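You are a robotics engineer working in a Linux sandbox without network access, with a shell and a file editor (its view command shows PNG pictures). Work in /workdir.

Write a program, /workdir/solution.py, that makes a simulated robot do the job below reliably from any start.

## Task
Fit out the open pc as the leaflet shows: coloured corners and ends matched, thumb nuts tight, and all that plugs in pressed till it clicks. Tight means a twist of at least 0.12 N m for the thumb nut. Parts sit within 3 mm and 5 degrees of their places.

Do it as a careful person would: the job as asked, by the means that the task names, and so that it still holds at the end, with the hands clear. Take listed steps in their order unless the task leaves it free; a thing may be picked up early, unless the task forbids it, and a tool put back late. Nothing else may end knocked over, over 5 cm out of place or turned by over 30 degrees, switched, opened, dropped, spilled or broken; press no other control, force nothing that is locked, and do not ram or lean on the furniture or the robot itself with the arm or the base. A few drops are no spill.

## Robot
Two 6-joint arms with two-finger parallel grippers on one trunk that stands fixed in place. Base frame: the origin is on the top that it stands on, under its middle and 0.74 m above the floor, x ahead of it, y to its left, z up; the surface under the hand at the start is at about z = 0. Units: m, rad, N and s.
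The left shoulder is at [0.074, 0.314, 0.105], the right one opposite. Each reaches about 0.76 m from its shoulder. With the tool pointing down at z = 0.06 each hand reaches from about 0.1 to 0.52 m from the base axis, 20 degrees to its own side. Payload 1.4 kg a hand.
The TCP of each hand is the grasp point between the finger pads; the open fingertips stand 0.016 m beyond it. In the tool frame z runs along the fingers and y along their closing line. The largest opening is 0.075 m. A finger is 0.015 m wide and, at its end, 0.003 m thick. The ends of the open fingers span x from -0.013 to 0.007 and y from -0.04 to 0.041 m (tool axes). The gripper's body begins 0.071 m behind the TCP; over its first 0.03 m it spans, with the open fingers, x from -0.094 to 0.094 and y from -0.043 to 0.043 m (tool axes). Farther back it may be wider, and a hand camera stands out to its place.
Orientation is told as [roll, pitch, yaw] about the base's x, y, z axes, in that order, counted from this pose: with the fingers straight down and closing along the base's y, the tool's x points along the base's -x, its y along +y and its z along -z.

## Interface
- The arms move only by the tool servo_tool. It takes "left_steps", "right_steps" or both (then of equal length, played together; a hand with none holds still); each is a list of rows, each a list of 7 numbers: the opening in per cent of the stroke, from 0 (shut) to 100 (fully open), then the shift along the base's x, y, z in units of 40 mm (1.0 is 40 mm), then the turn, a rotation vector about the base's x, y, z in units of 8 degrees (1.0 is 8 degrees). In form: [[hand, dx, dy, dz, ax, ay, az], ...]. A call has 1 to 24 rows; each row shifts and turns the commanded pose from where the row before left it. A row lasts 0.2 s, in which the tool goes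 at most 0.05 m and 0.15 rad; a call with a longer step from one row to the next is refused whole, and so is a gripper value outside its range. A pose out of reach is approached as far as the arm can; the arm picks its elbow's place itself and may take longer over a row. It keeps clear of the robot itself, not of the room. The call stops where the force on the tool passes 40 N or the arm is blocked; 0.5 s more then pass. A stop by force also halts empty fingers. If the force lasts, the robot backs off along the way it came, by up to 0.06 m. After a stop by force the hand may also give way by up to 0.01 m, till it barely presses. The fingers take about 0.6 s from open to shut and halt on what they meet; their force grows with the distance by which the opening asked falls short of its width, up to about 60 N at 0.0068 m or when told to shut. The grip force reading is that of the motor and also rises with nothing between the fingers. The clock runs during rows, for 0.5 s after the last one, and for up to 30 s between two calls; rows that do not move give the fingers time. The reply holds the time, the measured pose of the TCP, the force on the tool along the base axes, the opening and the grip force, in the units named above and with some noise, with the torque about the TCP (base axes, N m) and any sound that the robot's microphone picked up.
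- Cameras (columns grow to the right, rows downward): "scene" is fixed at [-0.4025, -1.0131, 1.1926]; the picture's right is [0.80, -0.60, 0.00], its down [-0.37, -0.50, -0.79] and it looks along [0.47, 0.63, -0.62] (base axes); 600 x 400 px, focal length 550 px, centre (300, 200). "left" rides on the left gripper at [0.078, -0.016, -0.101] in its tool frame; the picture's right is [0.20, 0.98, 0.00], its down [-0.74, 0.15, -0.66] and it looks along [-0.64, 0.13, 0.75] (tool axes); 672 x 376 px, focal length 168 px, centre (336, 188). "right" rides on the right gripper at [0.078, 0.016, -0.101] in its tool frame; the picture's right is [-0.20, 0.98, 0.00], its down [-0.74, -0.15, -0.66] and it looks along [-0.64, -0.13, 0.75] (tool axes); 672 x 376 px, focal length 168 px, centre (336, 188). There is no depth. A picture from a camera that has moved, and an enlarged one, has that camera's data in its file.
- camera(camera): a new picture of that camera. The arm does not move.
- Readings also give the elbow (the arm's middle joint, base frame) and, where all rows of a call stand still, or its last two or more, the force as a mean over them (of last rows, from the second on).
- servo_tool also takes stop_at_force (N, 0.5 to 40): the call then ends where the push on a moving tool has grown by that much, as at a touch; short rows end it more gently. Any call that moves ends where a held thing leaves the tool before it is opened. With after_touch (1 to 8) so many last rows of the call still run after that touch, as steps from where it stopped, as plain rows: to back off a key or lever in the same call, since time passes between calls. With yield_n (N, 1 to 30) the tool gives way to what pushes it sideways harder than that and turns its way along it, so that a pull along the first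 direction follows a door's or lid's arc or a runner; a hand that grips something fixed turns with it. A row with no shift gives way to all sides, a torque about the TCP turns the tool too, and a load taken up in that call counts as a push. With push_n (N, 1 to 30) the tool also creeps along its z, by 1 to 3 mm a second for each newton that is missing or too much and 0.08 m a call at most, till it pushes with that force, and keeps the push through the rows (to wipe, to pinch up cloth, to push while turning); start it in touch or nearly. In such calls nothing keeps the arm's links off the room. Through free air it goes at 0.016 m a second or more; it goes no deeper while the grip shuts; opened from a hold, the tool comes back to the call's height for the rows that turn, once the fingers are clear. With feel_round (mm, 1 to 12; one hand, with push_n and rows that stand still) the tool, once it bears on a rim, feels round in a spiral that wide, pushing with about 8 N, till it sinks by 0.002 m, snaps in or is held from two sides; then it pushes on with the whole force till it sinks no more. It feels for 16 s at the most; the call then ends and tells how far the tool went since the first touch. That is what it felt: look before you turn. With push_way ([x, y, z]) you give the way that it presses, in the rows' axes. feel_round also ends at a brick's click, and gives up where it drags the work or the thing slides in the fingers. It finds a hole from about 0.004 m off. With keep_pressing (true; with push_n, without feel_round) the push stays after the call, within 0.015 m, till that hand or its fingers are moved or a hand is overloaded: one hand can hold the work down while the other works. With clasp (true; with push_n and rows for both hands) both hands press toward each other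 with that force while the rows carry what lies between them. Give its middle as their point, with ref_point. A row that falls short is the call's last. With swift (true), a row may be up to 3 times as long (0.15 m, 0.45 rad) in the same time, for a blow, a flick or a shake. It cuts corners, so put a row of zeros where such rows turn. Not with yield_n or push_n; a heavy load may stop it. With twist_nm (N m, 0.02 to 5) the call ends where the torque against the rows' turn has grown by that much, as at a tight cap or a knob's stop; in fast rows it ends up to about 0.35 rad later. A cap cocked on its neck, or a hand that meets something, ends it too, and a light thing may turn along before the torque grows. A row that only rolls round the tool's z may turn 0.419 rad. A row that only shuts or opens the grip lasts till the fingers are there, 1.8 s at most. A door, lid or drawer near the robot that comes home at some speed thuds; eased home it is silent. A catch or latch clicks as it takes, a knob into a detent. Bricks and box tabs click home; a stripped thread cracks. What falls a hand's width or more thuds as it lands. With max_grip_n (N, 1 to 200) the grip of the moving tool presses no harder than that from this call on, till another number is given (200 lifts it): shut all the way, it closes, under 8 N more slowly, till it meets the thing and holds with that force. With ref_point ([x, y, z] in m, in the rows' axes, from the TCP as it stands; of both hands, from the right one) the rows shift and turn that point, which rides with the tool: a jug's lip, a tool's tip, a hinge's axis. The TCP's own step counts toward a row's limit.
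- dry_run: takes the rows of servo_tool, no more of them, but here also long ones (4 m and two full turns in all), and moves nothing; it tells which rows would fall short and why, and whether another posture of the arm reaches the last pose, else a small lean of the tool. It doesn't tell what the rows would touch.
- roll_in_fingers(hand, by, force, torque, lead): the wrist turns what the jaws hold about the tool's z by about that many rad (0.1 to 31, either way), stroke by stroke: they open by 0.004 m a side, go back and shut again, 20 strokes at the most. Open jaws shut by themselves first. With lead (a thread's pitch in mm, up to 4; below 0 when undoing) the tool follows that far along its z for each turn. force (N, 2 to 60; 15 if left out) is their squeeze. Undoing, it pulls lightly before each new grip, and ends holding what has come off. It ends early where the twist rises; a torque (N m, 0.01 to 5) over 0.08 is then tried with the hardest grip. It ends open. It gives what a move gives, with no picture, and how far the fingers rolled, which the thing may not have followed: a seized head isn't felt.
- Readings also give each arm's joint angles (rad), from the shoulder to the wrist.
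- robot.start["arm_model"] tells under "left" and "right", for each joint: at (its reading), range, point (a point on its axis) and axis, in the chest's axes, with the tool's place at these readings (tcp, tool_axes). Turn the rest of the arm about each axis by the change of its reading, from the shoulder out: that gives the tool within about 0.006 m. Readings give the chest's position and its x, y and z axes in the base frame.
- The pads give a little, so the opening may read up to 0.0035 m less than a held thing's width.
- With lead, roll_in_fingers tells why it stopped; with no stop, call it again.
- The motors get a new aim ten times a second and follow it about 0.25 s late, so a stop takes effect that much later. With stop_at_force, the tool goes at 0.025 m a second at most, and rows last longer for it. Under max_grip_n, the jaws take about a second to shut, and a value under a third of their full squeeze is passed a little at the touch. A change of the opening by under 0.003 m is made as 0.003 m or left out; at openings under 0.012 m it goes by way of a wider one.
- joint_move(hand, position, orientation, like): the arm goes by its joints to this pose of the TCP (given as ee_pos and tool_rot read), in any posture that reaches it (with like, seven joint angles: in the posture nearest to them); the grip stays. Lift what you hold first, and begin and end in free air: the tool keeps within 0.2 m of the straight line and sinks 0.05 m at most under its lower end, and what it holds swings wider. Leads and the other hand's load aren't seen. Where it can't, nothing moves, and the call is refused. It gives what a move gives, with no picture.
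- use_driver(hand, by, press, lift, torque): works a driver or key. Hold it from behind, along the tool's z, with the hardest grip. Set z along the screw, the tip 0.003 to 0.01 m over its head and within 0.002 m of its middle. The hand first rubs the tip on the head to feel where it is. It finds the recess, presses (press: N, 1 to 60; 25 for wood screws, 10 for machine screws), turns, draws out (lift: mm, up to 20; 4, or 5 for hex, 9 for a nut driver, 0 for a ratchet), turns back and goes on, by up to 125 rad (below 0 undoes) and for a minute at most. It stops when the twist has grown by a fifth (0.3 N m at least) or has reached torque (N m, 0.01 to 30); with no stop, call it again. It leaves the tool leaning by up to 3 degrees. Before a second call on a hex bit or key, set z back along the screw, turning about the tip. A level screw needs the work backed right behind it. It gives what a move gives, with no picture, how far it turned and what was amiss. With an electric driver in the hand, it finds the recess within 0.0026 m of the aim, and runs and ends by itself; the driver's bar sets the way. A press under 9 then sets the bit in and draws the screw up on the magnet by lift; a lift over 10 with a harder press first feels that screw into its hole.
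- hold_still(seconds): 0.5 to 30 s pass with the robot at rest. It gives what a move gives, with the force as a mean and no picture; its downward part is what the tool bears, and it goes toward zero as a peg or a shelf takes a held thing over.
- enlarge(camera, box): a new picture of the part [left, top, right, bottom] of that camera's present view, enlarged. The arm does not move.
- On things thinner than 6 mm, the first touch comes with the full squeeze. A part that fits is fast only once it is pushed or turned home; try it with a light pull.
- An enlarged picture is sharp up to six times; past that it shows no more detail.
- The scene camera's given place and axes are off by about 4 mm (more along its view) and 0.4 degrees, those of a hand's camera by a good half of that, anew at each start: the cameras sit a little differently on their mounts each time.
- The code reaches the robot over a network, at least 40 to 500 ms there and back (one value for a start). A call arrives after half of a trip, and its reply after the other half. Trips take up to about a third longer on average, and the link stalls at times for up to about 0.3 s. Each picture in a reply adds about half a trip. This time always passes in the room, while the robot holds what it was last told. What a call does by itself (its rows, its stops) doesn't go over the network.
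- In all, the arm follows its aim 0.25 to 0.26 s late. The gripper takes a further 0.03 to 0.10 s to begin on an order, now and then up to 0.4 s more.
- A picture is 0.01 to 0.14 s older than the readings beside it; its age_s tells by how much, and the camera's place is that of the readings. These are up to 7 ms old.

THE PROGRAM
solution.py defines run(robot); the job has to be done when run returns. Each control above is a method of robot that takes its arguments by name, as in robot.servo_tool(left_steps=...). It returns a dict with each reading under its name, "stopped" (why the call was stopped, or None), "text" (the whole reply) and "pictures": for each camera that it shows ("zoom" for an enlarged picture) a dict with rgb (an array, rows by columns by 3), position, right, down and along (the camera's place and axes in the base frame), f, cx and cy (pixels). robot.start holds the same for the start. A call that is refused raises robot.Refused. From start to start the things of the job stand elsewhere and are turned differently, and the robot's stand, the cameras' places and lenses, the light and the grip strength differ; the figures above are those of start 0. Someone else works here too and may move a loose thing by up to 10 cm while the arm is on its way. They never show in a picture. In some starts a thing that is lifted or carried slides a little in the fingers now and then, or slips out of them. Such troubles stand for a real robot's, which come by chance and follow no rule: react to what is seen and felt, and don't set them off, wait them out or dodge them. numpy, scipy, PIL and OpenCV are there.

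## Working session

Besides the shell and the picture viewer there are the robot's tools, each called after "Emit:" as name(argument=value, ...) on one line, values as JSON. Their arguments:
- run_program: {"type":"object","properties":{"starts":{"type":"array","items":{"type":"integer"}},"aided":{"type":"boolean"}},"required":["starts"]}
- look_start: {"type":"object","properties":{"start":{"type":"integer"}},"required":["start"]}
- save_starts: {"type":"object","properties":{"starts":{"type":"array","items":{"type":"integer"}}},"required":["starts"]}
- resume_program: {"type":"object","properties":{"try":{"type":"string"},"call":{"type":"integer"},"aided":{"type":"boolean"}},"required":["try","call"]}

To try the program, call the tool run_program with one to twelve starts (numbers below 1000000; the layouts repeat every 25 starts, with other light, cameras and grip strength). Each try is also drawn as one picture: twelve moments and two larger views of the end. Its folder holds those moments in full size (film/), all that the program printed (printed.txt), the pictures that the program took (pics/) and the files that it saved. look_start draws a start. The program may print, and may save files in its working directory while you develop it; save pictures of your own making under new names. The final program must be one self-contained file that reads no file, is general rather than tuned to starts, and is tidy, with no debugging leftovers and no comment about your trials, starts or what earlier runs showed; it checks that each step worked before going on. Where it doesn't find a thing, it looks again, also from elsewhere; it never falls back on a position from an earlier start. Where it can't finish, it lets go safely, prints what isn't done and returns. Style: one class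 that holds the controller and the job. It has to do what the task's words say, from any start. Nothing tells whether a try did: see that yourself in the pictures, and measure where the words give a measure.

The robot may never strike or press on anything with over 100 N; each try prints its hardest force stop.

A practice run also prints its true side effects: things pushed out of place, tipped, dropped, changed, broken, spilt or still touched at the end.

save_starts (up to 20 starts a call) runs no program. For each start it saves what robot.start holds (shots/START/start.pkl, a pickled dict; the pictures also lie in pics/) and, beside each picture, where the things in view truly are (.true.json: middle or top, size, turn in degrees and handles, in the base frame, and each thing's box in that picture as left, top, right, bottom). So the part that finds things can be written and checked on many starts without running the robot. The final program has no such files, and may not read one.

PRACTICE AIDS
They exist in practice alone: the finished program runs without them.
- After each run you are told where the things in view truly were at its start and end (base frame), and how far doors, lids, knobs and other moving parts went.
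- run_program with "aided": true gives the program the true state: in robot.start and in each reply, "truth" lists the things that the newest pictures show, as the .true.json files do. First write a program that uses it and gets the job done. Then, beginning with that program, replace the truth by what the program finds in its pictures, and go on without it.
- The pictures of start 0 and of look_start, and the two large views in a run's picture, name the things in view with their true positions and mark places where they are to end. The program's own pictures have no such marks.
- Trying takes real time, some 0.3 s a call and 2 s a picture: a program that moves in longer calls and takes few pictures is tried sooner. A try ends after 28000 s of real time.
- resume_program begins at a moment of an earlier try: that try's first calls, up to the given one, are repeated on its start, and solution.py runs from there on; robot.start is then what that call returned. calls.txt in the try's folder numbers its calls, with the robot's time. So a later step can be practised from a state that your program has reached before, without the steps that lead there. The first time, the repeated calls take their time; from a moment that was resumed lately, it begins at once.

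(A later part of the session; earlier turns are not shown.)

```bash
cd /workdir && cat src/a_head.py src/b_solids.py src/c_models.py
```

```text
"""Fits out the open PC as its leaflet shows, with two arms and their hand cameras.

Every thing is a small model of convex solids. The cameras lay these models on their pictures to
tell where things are, and the same models keep the hands clear of what stands around. Lengths are
in m, except in the models, which are in mm.
"""
import functools
import heapq
import itertools
import math
from types import SimpleNamespace as Record

import cv2
import numpy as np
from scipy.optimize import least_squares
from scipy.spatial import ConvexHull
from scipy.spatial.transform import Rotation

cv2.setNumThreads(1)
MM = 0.001
DEG = math.pi / 180
UP = np.array([0.0, 0.0, 1.0])
DOWNWARD = np.diag([-1.0, 1.0, -1.0])
X, Y, Z = range(3)


# ---------------------------------------------------------------- poses (singly or in stacks)

def spin(axis, angle):
    angle = np.asarray(angle, float)
    i, j = (axis + 1) % 3, (axis + 2) % 3
    out = np.zeros(angle.shape + (3, 3))
    out[..., axis, axis] = 1
    out[..., i, i] = out[..., j, j] = np.cos(angle)
    out[..., j, i] = np.sin(angle)
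    out[..., i, j] = -out[..., j, i]
    return out


def exp_rot(vector):
    return Rotation.from_rotvec(vector).as_matrix()


def log_rot(matrix):
    return Rotation.from_matrix(matrix).as_rotvec()


def pose(rotation=np.eye(3), position=(0, 0, 0)):
    out = np.zeros(np.broadcast_shapes(np.shape(rotation)[:-2], np.shape(position)[:-1]) + (4, 4))
    out[..., :3, :3], out[..., :3, 3], out[..., 3, 3] = rotation, position, 1
    return out


def inverse(frame):
    back = np.swapaxes(frame[..., :3, :3], -1, -2)
    return pose(back, -(back @ frame[..., :3, 3:])[..., 0])


def apply(frame, points):
    """Points in a frame's axes, told in its parent's."""
    turned = np.asarray(points, float) @ np.swapaxes(frame[..., :3, :3], -1, -2)
    stacked = frame.ndim > 2 and np.ndim(points) > 1
    return turned + (frame[..., None, :3, 3] if stacked else frame[..., :3, 3])


def shifted(frame, shift):
    return pose(frame[..., :3, :3], frame[..., :3, 3] + shift)


def nudged(frame, step):
    """The frame after a small step (turn, shift) in its own axes."""
    return frame @ pose(exp_rot(step[..., :3]), step[..., 3:])


def gap(start, end):
    """The step (turn, shift) in start's axes that leads to end."""
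    between = inverse(start) @ end
    return np.concatenate([log_rot(between[..., :3, :3]), between[..., :3, 3]], -1)


def length(vector):
    return np.linalg.norm(vector, axis=-1)


def unit(vector):
    return np.asarray(vector, float) / np.maximum(length(vector), 1e-12)[..., None]


def axes_from(along, across):
    """The rotation whose z is along and whose y is as near to across as may be."""
    along = unit(along)
    first = unit(np.cross(across, along))
    return np.stack(np.broadcast_arrays(first, np.cross(along, first), along), -1)


def doubt(degrees, millimetres):
    """The covariance of a step, from its spreads about and along the axes."""
    return np.diag(np.r_[np.ones(3) * degrees * DEG, np.ones(3) * millimetres * MM] ** 2)

# ---------------------------------------------------------------- shapes

# Paints: log brightness against the table, two log colour ratios, and how far each may stray.
PAINTS = {
    "any": (0.0, 0.0, 0.0, 9.0, 9.0),
    "table": (-0.05, 0.0, 0.0, 0.4, 0.06),
    "black": (-1.45, 0.02, -0.01, 0.55, 0.18),
    "slate": (-0.75, 0.0, 0.02, 0.42, 0.1),
    "finger": (-1.15, 0.02, -0.03, 0.5, 0.13),
    "metal": (-0.3, 0.04, 0.0, 0.75, 0.19),
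    "white": (-0.15, 0.05, -0.05, 0.5, 0.15),
    "paper": (0.15, 0.022, -0.043, 0.3, 0.035),
    "green": (-0.9, -0.58, -0.36, 0.55, 0.3),
    "blue": (-1.0, -0.55, 0.6, 0.7, 0.3),
    "red": (-0.8, 0.9, -0.07, 0.6, 0.28),
    "purple": (-0.9, 0.37, 0.55, 0.6, 0.22),
    "yellow": (-0.4, 0.24, -1.2, 0.6, 0.38),
    "ochre": (-0.7, 0.19, -0.65, 0.5, 0.27),
    "pink": (-0.35, 0.32, 0.03, 0.55, 0.13),
}
PAINT_NAMES = list(PAINTS)
PAINT_TABLE = np.array(list(PAINTS.values()), np.float32)


def hull(paint, points):
    """A convex solid from its corners in mm: its planes and the edges between them."""
    points = np.asarray(points, float) * MM
    found = ConvexHull(points)
    planes, face = [], []
    for equation in found.equations:
        same = [i for i, p in enumerate(planes) if p[:3] @ equation[:3] > 1 - 1e-7]
        face.append(same[0] if same else len(planes))
        if not same:
            planes.append(equation)
    edges = [(*np.delete(found.simplices[i], k), face[i], face[j])
             for i, near in enumerate(found.neighbors) for k, j in enumerate(near)
             if i < j and face[i] != face[j]]
    return Record(paint=PAINT_NAMES.index(paint), points=points, planes=np.array(planes),
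                  edges=np.array(edges))


def box(paint, xs, ys, zs):
    return [hull(paint, list(itertools.product(xs, ys, zs)))]


def rod(paint, x, y, rings, sides=16, axis=2):
    """A round solid through (x, y) from rings of (height, radius), along z or another axis."""
    turn = np.arange(sides) * 2 * math.pi / sides
    points = [(x + r * math.cos(t), y + r * math.sin(t), z) for z, r in rings for t in turn]
    return [hull(paint, np.array(points)[:, {0: [2, 0, 1], 1: [0, 2, 1], 2: [0, 1, 2]}[axis]])]


def prism(paint, corners, zs):
    return [hull(paint, [(x, y, z) for x, y in corners for z in zs])]


def walls(paint, xs, ys, zs, thick):
    """An open frame with these outer bounds."""
    (x0, x1), (y0, y1) = xs, ys
    return (box(paint, (x0, x0 + thick), ys, zs) + box(paint, (x1 - thick, x1), ys, zs)
            + box(paint, xs, (y0, y0 + thick), zs) + box(paint, xs, (y1 - thick, y1), zs))


def skin(solids, spacing):
    """Points spread over the solids' faces, about this far apart."""
    points = []
    for solid in solids:
        for corners in solid.points[ConvexHull(solid.points).simplices]:
            count = int(length(corners - np.roll(corners, 1, 0)).max() / spacing * 1.5) + 1
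            shares = np.array([(i, j, count - i - j) for i in range(count + 1) for j in range(count + 1 - i)])
            points.append(shares / count @ corners)
    points = np.concatenate([s.points for s in solids] + points)
    return points[np.sort(np.unique(np.round(points / spacing), axis=0, return_index=True)[1])]


def body(solids):
    """Solids joined into one rigid shape, with flat tables of their edges."""
    points = np.concatenate([s.points for s in solids])
    low, high = points.min(0), points.max(0)
    bulk = [hull("any", points / MM)]
    return Record(
        solids=solids, low=low, high=high, middle=(low + high) / 2,
        templates={}, bulk=bulk, skin=skin(bulk, max(6 * MM, length(high - low) / 16)),
        ends=np.concatenate([s.points[s.edges[:, :2]] for s in solids]),
        normals=np.concatenate([s.planes[s.edges[:, 2:], :3] for s in solids]),
        owner=np.concatenate([np.full(len(s.edges), i) for i, s in enumerate(solids)]),
        corners=np.array([list(itertools.product(*zip(s.points.min(0), s.points.max(0))))
                          for s in solids]))


SIGNS = list(itertools.product((1, -1), (1, -1)))
SOCKET = (50.1, 44.6)
STUDS = [(SOCKET[0] + 37.5 * i, SOCKET[1] + 37.5 * j) for i, j in SIGNS]


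def span(middle, half):
    return middle - half, middle + half


def pc_shape():
    """The case and its board, in mm: x away from the robot, y to the left."""
    x, y = SOCKET
    solids = walls("black", (-110, 110), (-143, 143), (0, 33.8), 2.5)
    solids += box("metal", (-107.5, 107.5), (-140.5, 140.5), (0, 4))
    solids += box("green", (-103.3, 103.3), (-57.5, 137), (10.4, 12))
    solids += box("blue", (-27, -19.4), (22, 115.4), (12, 20))
    solids += box("white", (-79.2, -71.5), (78.3, 111.3), (12, 20))
    solids += box("ochre", span(x, 17.1), span(y, 17.1), (12, 19))
    solids += prism("yellow", [(33.3, 77.7), (17, 77.7), (17, 61.4)], (12, 12.2))
    for i, j in SIGNS:
        solids += box("black", (x + 19.3 * i, x + 22.3 * i), (y + 13.2 * j, y + 22.3 * j), (12, 21.8))
        solids += box("black", (x + 13.2 * i, x + 22.3 * i), (y + 19.3 * j, y + 22.3 * j), (12, 21.8))
    for x, y in [(5.1 + 11 * k, 99.7) for k in range(9)] + [(-56.1, 73.7 + 12 * k) for k in range(4)]:
        solids += rod("metal", x, y, [(12, 3.05), (18.7, 3.05)], 12)
    for x, y in STUDS:
        solids += rod("ochre", x, y, [(12, 4.15), (26.8, 4.15)], 12)
        solids += rod("metal", x, y, [(26.8, 2.55), (38.5, 2.55), (40.3, 1.3)], 12)
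    for y in (-20.8, -46.7):
        solids += box("black", (-48, 92.1), span(y, 4.3), (12, 20))
        solids += box("white", (92.1, 98.1), span(y, 4.3), (12, 23.6))
    for y in (-82.7, -118.7):
        solids += walls("black", (-104.1, 1.4), span(y, 8), (4, 28), 1.6)
        solids += box("yellow", (1.4, 4.2), span(y, 8), (4, 28))
    solids += walls("metal", (11, 103.6), (-129.2, -72.1), (4, 20), 1.7)
    solids += walls("black", (18.6, 81.6), (111.7, 133.9), (12, 28), 1.7)
    solids += walls("black", (-96.7, -59.7), (-52.4, -15.4), (12, 18.2), 1.7)
    return body(solids)


def rack_shape():
    """The slotted foam holder."""
    solids = box("pink", (-135, 135), (-80, 80), (0, 8))
    for x in (-118, -74, -28, 28):
        solids += box("pink", span(x, 14.5), (-74.5, 74.5), (8, 17))
    for x in (71, 117):
        solids += walls("pink", span(x, 11.5), (-57, 57), (8, 28), 4)
    return body(solids)


def mat_shape():
    """The pegged foam holder."""
    solids = box("pink", (-100, 100), (-50, 50), (0, 8)) + box("pink", (-68, -42), (-34, -8), (8, 20))
    solids += walls("pink", (16.4, 84.2), (-39.4, -12.6), (8, 20), 4)
    for x in (-78, -34, 10, 54):
        solids += rod("white", x, 30.4, [(8, 2), (18.5, 2)], 8)
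    return body(solids)


def leaflet_shape():
    """A leaflet leaning back, from the middle of its foot."""
    return body([hull("paper", [(x + k, y, z) for x, z in ((0, 0), (157, 271)) for y in (-211, 211) for k in (0, 2)])])


# The parts, each turned as it sits in the PC, with its origin under the middle of what plugs in.

def processor_shape():
    return body(box("green", (-19, 19), (-19, 19), (0, 1.6)) + box("metal", (-17, 17), (-17, 17), (1.6, 4.8))
                + prism("yellow", [(-16, 16), (-3, 16), (-16, 3)], (4.8, 4.9)))


def large_sink_shape():
    solids = box("metal", (-17, 17), (-17, 17), (0, 2.7)) + box("metal", (-45, 45), (-45, 45), (2.7, 5.7))
    for k in range(14):
        solids += box("metal", (-28, 28), span(-27 + 54 * k / 13, 1), (5.7, 27.6))
    for i, j in SIGNS:
        solids += rod("any", 37.5 * i, 37.5 * j, [(5.7, 3.6), (5.8, 3.6)])
        solids += rod("black", 22.5 * i, 22.5 * j, [(27.6, 2), (32, 2), (34.8, 0.7)], 12)
    return body(solids)


def nut_shape():
    return body(rod("yellow", 0, 0, [(0, 5.5), (26, 5.5)], 24) + rod("yellow", 0, 0, [(26, 8.6), (38, 8.6)], 24))


def cooler_fan_shape():
    solids = box("black", (-28, 28), (-28, 28), (0, 15))
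    solids += rod("any", 0, 0, [(-0.05, 26), (15.05, 26)], 32) + rod("red", 0, 0, [(-0.1, 11), (15.1, 11)], 24)
    for i, j in SIGNS:
        solids += rod("any", 22.5 * i, 22.5 * j, [(-0.05, 2.5), (15.05, 2.5)], 12)
    return body(solids)


def case_fan_shape():
    return body(box("black", (-28, 28), (-7.5, 7.5), (0, 56)) + rod("any", 0, 28, [(-7.55, 26), (7.55, 26)], 32, Y)
                + rod("white", 0, 28, [(-7.6, 11), (7.6, 11)], 24, Y))


def small_sink_shape():
    solids = box("blue", (-15, 15), (-15, 15), (0, 3))
    for k in range(7):
        solids += box("blue", (-15, 15), span(-13.8 + 4.6 * k, 1.2), (3, 20))
    return body(solids)


def memory_shape():
    return body(box("red", (-66, 44.5), (-3.3, 3.3), (6.5, 36)) + box("white", (44.5, 66), (-3.3, 3.3), (6.5, 36))
                + box("yellow", (-64, 64), (-0.8, 0.8), (0, 6.5)))


def graphics_shape():
    solids = box("black", (-0.8, 0.8), (-65.5, 66.3), (6.6, 60.5)) + box("yellow", (-0.8, 0.8), (-43, 43), (0, 6.6))
    solids += box("purple", (-13.3, -0.8), (-61.5, 47.6), (7.6, 60)) + box("metal", (-15, 3), (66.3, 67.5), (6.6, 65))
    solids += rod("black", -11, 33.3, [(-13.4, 22), (-13.3, 22)], 24, X)
    return body(solids + rod("metal", -11, 33.3, [(-13.5, 8), (-13.4, 8)], 16, X))


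def network_shape():
    solids = box("green", (-0.8, 0.8), (-34.3, 40.2), (6.6, 52.5)) + box("yellow", (-0.8, 0.8), (-12.3, 12.3), (0, 6.6))
    solids += box("green", (-9.1, -0.8), (-27.5, 14.3), (9.7, 51.6)) + box("metal", (-15, 3), (40.2, 41.4), (6.6, 56.6))
    return body(solids + box("metal", (-12.7, -0.8), (18.6, 40.2), (7.1, 26.4)))


def drive_shape():
    return body(box("metal", (-50, 50), (-4.7, 4.7), (0, 71.7)) + box("black", (-50, 26.2), (-4.7, 4.7), (71.7, 74.7))
                + box("yellow", (26.2, 50), (-4.7, 4.7), (71.7, 74.7)))


def supply_shape():
    solids = box("slate", (-42.5, 42.5), (-25, 25), (0, 55)) + box("white", (-34, 34), (-25.1, 25.1), (18, 40))
    for k in range(-5, 6):
        solids += box("black", span(6.7 * k, 1.5), (-17, 17), (55, 55.1))
    return body(solids)
```

```bash
cd /workdir && cat src/d_vision.py src/d_vision2.py
```

```text
# ---------------------------------------------------------------- seeing shapes

def project(view, points):
    """Pixels (from the picture's corner) of points given in the camera's axes."""
    depth = np.maximum(points[..., 2:], 1e-3)
    return points[..., :2] / depth * view.f + view.centre


def rays(view, pixels):
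    flat = (np.asarray(pixels, float) - view.centre) / view.f
    return np.concatenate([flat, np.ones(flat.shape[:-1] + (1,))], -1)


def sample(image, pixels):
    """The image's values at rows of pixels."""
    at = (pixels - 0.5).astype(np.float32)
    values = cv2.remap(image, at[..., 0], at[..., 1], cv2.INTER_LINEAR, borderMode=cv2.BORDER_REPLICATE)
    return values.astype(np.float32)


def tones(rgb, white):
    """Log brightness and log colour ratios, all zero for the table's own grey."""
    scaled = np.log(rgb / white.astype(np.float32) + 0.08) - np.float32(math.log(1.08))
    red, green, blue = scaled[..., 0], scaled[..., 1], scaled[..., 2]
    return np.stack([(red + green + blue) / 3, red - green, blue - green], -1)


def likeness(tone, paint):
    """How well tones match a paint, from 0 to 1."""
    spec = PAINT_TABLE[paint]
    off = ((tone[..., 0] - spec[..., 0]) / spec[..., 3]) ** 2
    off += ((tone[..., 1] - spec[..., 1]) ** 2 + (tone[..., 2] - spec[..., 2]) ** 2) / spec[..., 4] ** 2
    return 1 / (1 + (off / 3) ** 2)


def cast(view, scene, pixels):
    """What the pixels see of a scene, a list of (shape, its pose in the camera's axes)."""
    direction = rays(view, pixels)
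    count = len(direction)
    hit = Record(depth=np.full(count, np.inf), thing=np.full(count, -1), solid=np.full(count, -1),
                 paint=np.zeros(count, int), normal=np.zeros((count, 3)))
    for index, (shape, frame) in enumerate(scene):
        eye = inverse(frame)[:3, 3]
        local = direction @ frame[:3, :3]
        corners = apply(frame, shape.corners)
        flat = project(view, corners)
        low, high = flat.min(1), flat.max(1)
        inside = ((pixels[:, 0] >= low[:, :1]) & (pixels[:, 0] <= high[:, :1])
                  & (pixels[:, 1] >= low[:, 1:]) & (pixels[:, 1] <= high[:, 1:]))
        for k in np.nonzero(inside.any(1) & (corners[..., 2].max(1) > 0))[0]:
            chosen, solid = np.nonzero(inside[k])[0], shape.solids[k]
            slope = local[chosen] @ solid.planes[:, :3].T
            slope[np.abs(slope) < 1e-12] = 1e-12
            reach = -(solid.planes[:, :3] @ eye + solid.planes[:, 3]) / slope
            entry = np.where(slope < 0, reach, -np.inf)
            near, far = entry.max(1), np.where(slope > 0, reach, np.inf).min(1)
            won = (near <= far) & (near > 0) & (near < hit.depth[chosen])
            chosen = chosen[won]
            hit.depth[chosen], hit.thing[chosen], hit.solid[chosen] = near[won], index, k
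            hit.paint[chosen] = solid.paint
            hit.normal[chosen] = solid.planes[entry[won].argmax(1), :3] @ frame[:3, :3].T
    return hit


def outline(view, scene, most=500, spacing=7.0):
    """Points on the edges of the scene's first shape that show in the view, with the paints beside them."""
    shape, frame = scene[0]
    ends = apply(frame, shape.ends)
    normals = shape.normals @ frame[:3, :3].T
    facing = np.einsum("eij,ej->ei", normals, unit(ends.mean(1))) < 0
    smooth = np.einsum("ej,ej->e", normals[:, 0], normals[:, 1]) > 0.8
    wanted = np.where(smooth, facing[:, 0] != facing[:, 1], facing.any(1))
    index = np.nonzero(wanted & (ends[..., 2].max(1) > 0.02))[0]
    flat = project(view, np.concatenate([ends[index, :, :2], np.maximum(ends[index, :, 2:], 0.02)], -1))
    counts = np.minimum(np.linalg.norm(flat[:, 1] - flat[:, 0], axis=1) / spacing, 400)
    counts = (counts + (index * 0.618) % 1).astype(int)
    edge = np.repeat(index, counts)
    part = (np.arange(len(edge)) - np.repeat(np.cumsum(counts) - counts, counts) + 0.5) / np.repeat(counts, counts)
    points = ends[edge, 0] + part[:, None] * (ends[edge, 1] - ends[edge, 0])
    pixels = project(view, points)
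    keep = np.nonzero((points[:, 2] > 0.02) & (pixels > 5).all(1) & (pixels < view.size - 5).all(1))[0]
    keep = keep[::max(1, len(keep) // (3 * most))]
    edge, points, pixels = edge[keep], points[keep], pixels[keep]
    along = unit(project(view, points + 1e-4 * unit(ends[edge, 1] - ends[edge, 0])) - pixels)
    across = along[:, ::-1] * [1, -1]
    hit = cast(view, scene, np.concatenate([pixels + k * across for k in (-2.5, -0.3, 0.3, 2.5)]))
    depth, thing, solid, paint = (a.reshape(4, -1) for a in (hit.depth, hit.thing, hit.solid, hit.paint))
    normal = hit.normal.reshape(4, -1, 3)
    level = np.abs(depth[1:3] - points[:, 2]) < 1.5 * MM
    seen = ((thing[1:3] == 0) & (solid[1:3] == shape.owner[edge]) & level).any(0)
    seen &= (depth[1:3] > points[:, 2] - 1.5 * MM).all(0)
    plain = (paint[0] == paint[1]) & (paint[2] == paint[3])
    crease = (normal[1] * normal[2]).sum(1) < 0.7
    keep = np.nonzero(seen & plain & ((paint[1] != paint[2]) | crease))[0]
    if len(keep) > most:
        keep = keep[np.linspace(0, len(keep) - 1, most).astype(int)]
    return Record(local=apply(inverse(frame), points[keep]), pixels=pixels[keep], across=across[keep],
                  along=along[keep], paints=paint[1:3, keep].T, edge=edge[keep])


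def find_edges(view, marks, reach, most=4):
    """For each outline point the likeliest picture edges across it: their offsets and merits."""
    steps = np.arange(-reach - 4, reach + 5)
    line = marks.pixels[:, None] + steps[:, None] * marks.across[:, None]
    profile = sum(sample(view.rgb, line + k * marks.along[:, None]) for k in (-2.0, 0.0, 2.0)) / 3
    slope = np.linalg.norm(profile[:, 5:-3] - profile[:, 3:-5], axis=2)
    before = tones((profile[:, 1:-7] + profile[:, 2:-6]) / 2, view.white)
    after = tones((profile[:, 6:-2] + profile[:, 7:-1]) / 2, view.white)
    change = after - before
    contrast = np.minimum(np.linalg.norm(change, axis=2), 2.5 * slope / (profile[:, 4:-4].mean(2) + 12))
    first, second = marks.paints[:, :1], marks.paints[:, 1:]
    merit = contrast ** 2 / (contrast ** 2 + 0.15 ** 2) * likeness(before, first) * likeness(after, second)
    expected = PAINT_TABLE[second, :3] - PAINT_TABLE[first, :3]
    expected[..., 0] *= np.abs(expected[..., 0]) > 0.7
    size = np.linalg.norm(expected, axis=2)
    agree = (change * expected).sum(2) / (size + 1e-6) / (np.linalg.norm(change, axis=2) + 1e-6)
    known = (first > 0) & (second > 0) & (size > 0.3)
    merit *= np.where(known, np.clip(0.25 + 1.5 * agree, 0.03, 1), 1)
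    peak = np.zeros(slope.shape, bool)
    peak[:, 1:-1] = (slope[:, 1:-1] >= slope[:, :-2]) & (slope[:, 1:-1] > slope[:, 2:])
    merit *= peak & (line[:, 4:-4] > 2).all(2) & (line[:, 4:-4] < view.size - 2).all(2)
    best = np.clip(np.argsort(-merit, 1)[:, :most], 1, slope.shape[1] - 2)
    left, mid, right = (np.take_along_axis(slope, best + k, 1) for k in (-1, 0, 1))
    offset = best - reach + np.clip(0.5 * (left - right) / np.minimum(left - 2 * mid + right, -1e-6), -0.5, 0.5)
    return offset, np.take_along_axis(merit, best, 1)


def edge_motion(view, frame, marks):
    """Pixels that each outline point moves across its edge per step of the shape in its own axes."""
    points = apply(frame, marks.local)
    depth = points[:, 2:]
    pull = np.c_[marks.across, -(marks.across * points[:, :2]).sum(1, keepdims=True) / depth] * view.f / depth
    pull = pull @ frame[:3, :3]
    return np.c_[np.cross(marks.local, pull), pull]


def fit(views, shape, guess, spread, others=(), rounds=3, most=400):
    """Lays a shape's edges on those of the views.

    guess is its pose and spread the covariance of a step from there; others are shapes with poses
    that may hide it or lie behind it. Gives the pose, what the views tell of it, and the share of
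    its edges that were found."""
    prior = np.linalg.inv(spread)
    frame, unsure = guess, spread
    out = Record(pose=guess, information=np.zeros((6, 6)), found=0.0, count=0)
    for turn in range(rounds):
        rows, offsets, merits = [], [], []
        for view in views:
            to_camera = inverse(view.pose)
            scene = [(s, to_camera @ f) for s, f in [(shape, frame), *others]]
            marks = outline(view, scene, most)
            if len(marks.edge) < 6:
                continue
            motion = edge_motion(view, scene[0][1], marks)
            sway = np.sqrt(np.einsum("ni,ij,nj->n", motion, unsure, motion))
            reach = int(np.clip(2.5 * np.percentile(sway, 80) + 3, 6, 70))
            offset, merit = find_edges(view, marks, reach, 6)
            rows.append(motion)
            offsets.append(offset)
            merits.append(merit)
        if not rows:
            return out
        motion, offset, merit = np.concatenate(rows), np.concatenate(offsets), np.concatenate(merits)
        step, information, found = settle(motion, offset, merit, prior, gap(guess, frame), unsure, turn == 0)
        frame = nudged(frame, step)
        out = Record(pose=frame, information=information, found=found, count=len(motion))
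        if turn > 0 and np.abs(motion @ step).max() < 1.0:
            break
        moved = np.outer(step, step) * 0.1
        unsure = np.linalg.inv(prior + information / 25) + moved
    return out


def settle(motion, offset, merit, prior, drift, unsure, search):
    """The step that brings most outline points onto good edges, tried from several beginnings."""
    sway = math.sqrt(np.einsum("ni,ij,nj->", motion, unsure, motion) / len(motion))
    steps = np.zeros((1, 6))
    if search and sway > 1.5:
        root = np.linalg.cholesky(unsure)
        _, modes = np.linalg.eigh(root.T @ motion.T @ motion @ root)
        grid = np.linspace(-2.6, 2.6, int(np.clip(2.2 * sway, 7, 27)) // 2 * 2 + 1)
        trial = np.array(list(itertools.product(grid, grid))) @ (root @ modes[:, -2:]).T
        some = slice(None, None, max(1, len(motion) // 150))
        miss = offset[some] - (trial @ motion[some].T)[..., None]
        score = (merit[some] / (1 + (miss / max(2.0, 0.25 * sway)) ** 2)).max(2).mean(1)
        score = score.reshape(len(grid), -1).astype(np.float32)
        tops = np.nonzero((score >= cv2.dilate(score, np.ones((3, 3)))).ravel())[0]
        steps = np.r_[steps, trial[tops[np.argsort(-score.ravel()[tops])[:4]]]]
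    share = min(1.0, 40 / len(motion))
    width = max(0.4 * sway, 2.0)
    for _ in range(16):
        miss = offset - (steps @ motion.T)[..., None]
        pull = merit * np.exp(-0.5 * (miss / width) ** 2)
        total = pull.sum(2) + 0.12
        weight = pull.sum(2) / total * share / width ** 2
        target = (pull * miss).sum(2) / total * share / width ** 2
        information = (motion.T * weight[:, None]) @ motion
        slope = target @ motion - (steps + drift) @ prior
        steps = steps + np.linalg.solve(information + prior, slope[..., None])[..., 0]
        width = max(0.75 * width, 1.0)
    miss = offset - (steps @ motion.T)[..., None]
    found = (merit * np.exp(-0.5 * (miss / 1.5) ** 2)).max(2).mean(1)
    best = np.argmax(found - 0.004 * np.einsum("si,ij,sj->s", steps + drift, prior, steps + drift))
    return steps[best], information[best], float(found[best])



def root(information, floor):
    """Weights for a step, from what is known of it and the least doubt that remains."""
    return np.linalg.cholesky(np.linalg.inv(np.linalg.inv(information + np.eye(6)) + floor)).T


def on_level(view, pixels, height):
    """Where the rays of these pixels reach this height."""
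    direction = rays(view, pixels) @ view.pose[:3, :3].T
    return view.pose[:3, 3] + direction * (height - view.pose[2, 3]) / np.minimum(direction[:, 2:], -1e-3)


def shown(view, points):
    """The share of these points that lie in the view."""
    pixels = project(view, apply(inverse(view.pose), points))
    return ((pixels > 0) & (pixels < view.size)).all(-1).mean(-1)


def table_colour(views):
    """The colour in which a camera shows the grey table, from the pixels that look at its near part."""
    colours = []
    for view in views:
        ends = on_level(view, pixel_grid(view.size, 6).reshape(-1, 2), 0)
        colours.append(view.rgb[3::6, 3::6].reshape(-1, 3)[(np.abs(ends[:, :2] - [0.24, 0]) < [0.22, 0.6]).all(1)])
    colours = np.concatenate(colours).astype(np.float32)
    white = np.full(3, 140.0)
    for brightness, colour in ((0.8, 0.25), (0.6, 0.15), (0.5, 0.08), (0.4, 0.05)):
        tone = tones(colours, white)
        white = np.median(colours[(np.abs(tone[:, 0]) < brightness) & (length(tone[:, 1:]) < colour)], 0)
    return white


# ---------------------------------------------------------------- finding shapes

PROBES = 40
DIRECTIONS = np.array([(math.sqrt(1 - z * z) * math.cos(2.4 * k), math.sqrt(1 - z * z) * math.sin(2.4 * k), z)
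                       for k, z in enumerate(np.linspace(-0.99, 0.99, 80))])


def pixel_grid(size, step):
    return np.stack(np.meshgrid(*[np.arange(step / 2, n, step) for n in size]), -1)


def template(shape, direction):
    """What a shape shows from one side: points on its faces, just outside it, and on and along its edges."""
    if direction not in shape.templates:
        extent = length(shape.high - shape.low)
        distance = max(0.3, 1.5 * extent)
        camera = pose(axes_from(-DIRECTIONS[direction], [1, 2, 3]), shape.middle + distance * DIRECTIONS[direction])
        view = Record(f=260 * distance / extent, centre=np.full(2, 150.0), size=np.full(2, 300))
        scene = [(shape, inverse(camera))]
        pixels = pixel_grid(view.size, 5).reshape(-1, 2)
        hit = cast(view, scene, pixels)
        painted = np.nonzero(hit.paint)[0]
        painted = painted[np.argsort(hit.paint[painted], kind="stable")]
        weights = np.cumsum(np.bincount(hit.paint)[hit.paint[painted]] ** -0.55)
        faces = painted[np.searchsorted(weights, (np.arange(PROBES) + 0.5) / PROBES * weights[-1])]
        marks = outline(view, scene, 400, 3.0)
        pick = lambda among: among[np.linspace(0, len(among) - 1, PROBES).astype(int)]
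        beyond = cast(view, scene, np.concatenate([marks.pixels + k * marks.across for k in (-3, 3)])).thing < 0
        rim = pick(np.nonzero(beyond)[0])
        rim, outward = rim % len(marks.edge), np.where(rim < len(marks.edge), -1, 1)[:, None]
        edges = np.r_[rim[::2], pick(np.arange(len(marks.edge)))[::2]]
        along = unit(np.diff(shape.ends[marks.edge[edges]], axis=1)[:, 0])
        shape.templates[direction] = (
            np.r_[apply(camera, rays(view, pixels[faces]) * hit.depth[faces, None]),
                  marks.local[rim] + (3 * MM + 0.02 * extent) * outward * marks.across[rim] @ camera[:3, :2].T,
                  marks.local[edges], marks.local[edges] + MM * along].astype(np.float32),
            np.r_[hit.paint[faces], marks.paints[rim].max(1)])
    return shape.templates[direction]


def sketch(view, step=2):
    """A coarse version of a view: its tones, the run of its edges, and the depth of what is known in it."""
    tone = tones(cv2.GaussianBlur(view.rgb, (0, 0), 0.4 * step).astype(np.float32), view.white)
    dx, dy = (cv2.Sobel(tone, -1, *order, scale=step / 16) for order in ((1, 0), (0, 1)))
    xx, yy, xy = (dx * dx).sum(2), (dy * dy).sum(2), (dx * dy).sum(2)
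    field = np.dstack([yy - xx, -2 * xy, xx + yy]) / (xx + yy + 0.04 ** 2)[..., None]
    size = view.size // step
    tone, field = (cv2.resize(image, tuple(size), interpolation=cv2.INTER_AREA) for image in (tone, field))
    spread = cv2.GaussianBlur(field, (0, 0), 1.6)
    layers = np.dstack([tone, spread[..., :2] / (spread[..., 2:] + 0.12), np.full(size[::-1], 9, np.float32)])
    plain = (likeness(tone, PAINT_NAMES.index("table")) > 0.5) & (field[..., 2] < 0.25)
    return Record(pose=view.pose, f=view.f / step, centre=view.centre / step, size=size, layers=layers, plain=plain)


def cover(view, scene):
    """Enters known things into a sketch's depth."""
    pixels = pixel_grid(view.size, 2)
    hit = cast(view, [(shape, inverse(view.pose) @ frame) for shape, frame in scene], pixels.reshape(-1, 2))
    depth = np.minimum(hit.depth, 9).reshape(pixels.shape[:2]).astype(np.float32)
    depth = cv2.resize(depth, tuple(view.size), interpolation=cv2.INTER_NEAREST)
    view.layers[..., 5] = np.minimum(view.layers[..., 5], depth)


def read_layers(view, local):
    """A sketch's layers behind points in the camera's axes, their pixels, and whether they show."""
    pixels = local[..., :2] / np.maximum(local[..., 2:], np.float32(1e-3)) * np.float32(view.f) + np.float32(view.centre)
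    column, row = (np.clip(pixels[..., k], 0, view.size[k] - 1).astype(np.int32) for k in (0, 1))
    values = view.layers.reshape(-1, 6).take(row * view.size[0] + column, 0)
    inside = (np.abs(pixels[..., 0] - column) < 1) & (np.abs(pixels[..., 1] - row) < 1)
    return values, pixels, inside & (local[..., 2] < values[..., 5] + 0.008) & (local[..., 2] > 0.02)


def resemblance(views, shape, frames, most=4):
    """How well the shape at each of these poses matches the best placed sketches, from 0 to 1."""
    middles = apply(frames, shape.middle)
    corners = apply(frames, shape.middle + 0.3 * (shape.high - shape.low) * [[1, 1, 1], [1, -1, 1], [-1, 1, 1], [-1, -1, 1]])
    worth = np.zeros((len(views), len(frames)))
    for k, view in enumerate(views):
        local = apply(inverse(view.pose), corners)
        steep = unit(view.pose[:3, 3] - middles)[:, Z]
        worth[k] = read_layers(view, local)[2].mean(1) * np.minimum(view.f / np.abs(local[:, 0, Z]) / 600, 1) * (0.4 + steep)
    worth *= worth >= np.sort(worth, 0)[-min(most, len(views))]
    total, weight = np.zeros(len(frames)), np.full(len(frames), 0.15)
    for view, own in zip(views, worth):
        chosen = np.nonzero(own > 0.1)[0]
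        if len(chosen) == 0:
            continue
        seen = (inverse(view.pose) @ frames[chosen]).astype(np.float32)
        sides, index = np.unique(((inverse(seen)[:, :3, 3] - shape.middle) @ DIRECTIONS.T).argmax(1), return_inverse=True)
        points, paints = (np.array(column)[index] for column in zip(*[template(shape, side) for side in sides]))
        values, pixels, shows = read_layers(view, apply(seen, points))
        face, rim, edge, ahead = (slice(k * PROBES, (k + 1) * PROBES) for k in range(4))
        like = likeness(values[:, :2 * PROBES], paints)
        dx, dy = np.moveaxis(pixels[:, ahead] - pixels[:, edge], -1, 0)
        run = (values[:, edge, 3] * (dx * dx - dy * dy) + values[:, edge, 4] * 2 * dx * dy) / (dx * dx + dy * dy + 1e-9)
        spill = like[:, rim] * (1 - likeness(np.zeros(3), paints[:, rim]))
        colour, spill, run = ((value * shows[:, part]).sum(1) / (shows[:, part].sum(1) + 2)
                              for value, part in ((like[:, face], face), (spill, rim), (run, edge)))
        share = own[chosen] * shows.mean(1)
        total[chosen] += share * colour ** 1.5 * (1 - 0.7 * spill) * (0.2 + np.maximum(run, -0.1))
        weight[chosen] += share
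    return total / weight


def hints(views, paint, allowed, random, count):
    """Rays through pixels of this paint that nothing known explains and that end at allowed places."""
    eyes, ways = [], []
    for view in views:
        rows, columns = np.nonzero(~view.plain & (view.layers[..., 5] > 1) & (likeness(view.layers, paint) > 0.6))
        pixels = np.c_[columns, rows][random.permutation(len(rows))[:3000]] + 0.5
        pixels = pixels[allowed(on_level(view, pixels, 0.02))]
        ways.append(rays(view, pixels) @ view.pose[:3, :3].T)
        eyes.append(np.tile(view.pose[:3, 3], (len(pixels), 1)))
    eyes, ways = np.concatenate(eyes), np.concatenate(ways)
    chosen = random.integers(len(eyes), size=count) if len(eyes) else []
    return eyes[chosen], ways[chosen]


def thin_out(frames, scores, shape, count, apart):
    """Indices of the best poses, no two of which put the shape in nearly the same place."""
    left, kept = np.argsort(-scores)[:1500], []
    ends = apply(frames, [shape.low, shape.high])
    while len(left) and len(kept) < count:
        kept.append(left[0])
        left = left[length(ends[left] - ends[left[0]]).max(1) > apart]
    return kept


def search(views, kind, rests, allowed, random, tries=6000):
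    """Poses at which the sketches may show this kind of thing, with their scores, the best first."""
    shape, frames = kind.shape, []
    for paint in kind.marks:
        eyes, ways = hints(views, PAINT_NAMES.index(paint), allowed, random, tries // len(kind.marks))
        own = skin([s for s in shape.solids if PAINT_NAMES[s.paint] == paint], 4 * MM)
        turn = spin(Z, random.uniform(-kind.swing, kind.swing, len(eyes))) @ rests[random.integers(len(rests), size=len(eyes))]
        turn = exp_rot(random.normal(size=(len(eyes), 3)) * kind.leans * 0.12) @ turn if len(eyes) else turn
        floor = (shape.bulk[0].points @ turn[:, Z].T).min(0) - random.choice(kind.heights, len(eyes)) * MM
        marks = np.einsum("nij,nj->ni", turn, random.choice(own, len(eyes)))
        ends = eyes + ways * ((marks[:, Z] - floor - eyes[:, Z]) / np.minimum(ways[:, Z], -1e-3))[:, None]
        frames.append(pose(turn, ends - marks))
    frames = np.concatenate(frames)
    frames = frames[allowed(apply(frames, shape.middle))]
    if len(frames) == 0:
        return frames, np.zeros(0)
    scores = resemblance(views, shape, frames, 3)
    size = length(shape.high - shape.low)
    for keep, brood, sway in ((150, 8, 1), (80, 12, 0.8), (50, 16, 0.6), (30, 20, 0.45), (20, 24, 0.3), (16, 24, 0.2)):
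        best = thin_out(frames, scores, shape, keep, 0.008 + 0.2 * size * sway)
        parents = np.repeat(frames[best], brood, 0)
        steps = random.normal(size=(len(parents), 6)) * sway * (random.random((len(parents), 6)) < 0.6)
        turn = exp_rot(steps[:, :3] * [0.15 * kind.leans, 0.15 * kind.leans, 0.2]) @ parents[:, :3, :3]
        middles = apply(parents, shape.middle) + steps[:, 3:] * (0.003 + 0.04 * size) * [1, 1, 0.5]
        young = pose(turn, middles - turn @ shape.middle)
        young[:, Z, 3] -= apply(young, shape.bulk[0].points)[..., Z].min(1) - np.clip(
            apply(young, shape.bulk[0].points)[..., Z].min(1), -2 * MM, (max(kind.heights) + 2) * MM)
        frames = np.r_[frames[best], young[allowed(middles)]]
        scores = resemblance(views, shape, frames)
    best = thin_out(frames, scores, shape, 30, 0.008)
    return frames[best], scores[best]
```

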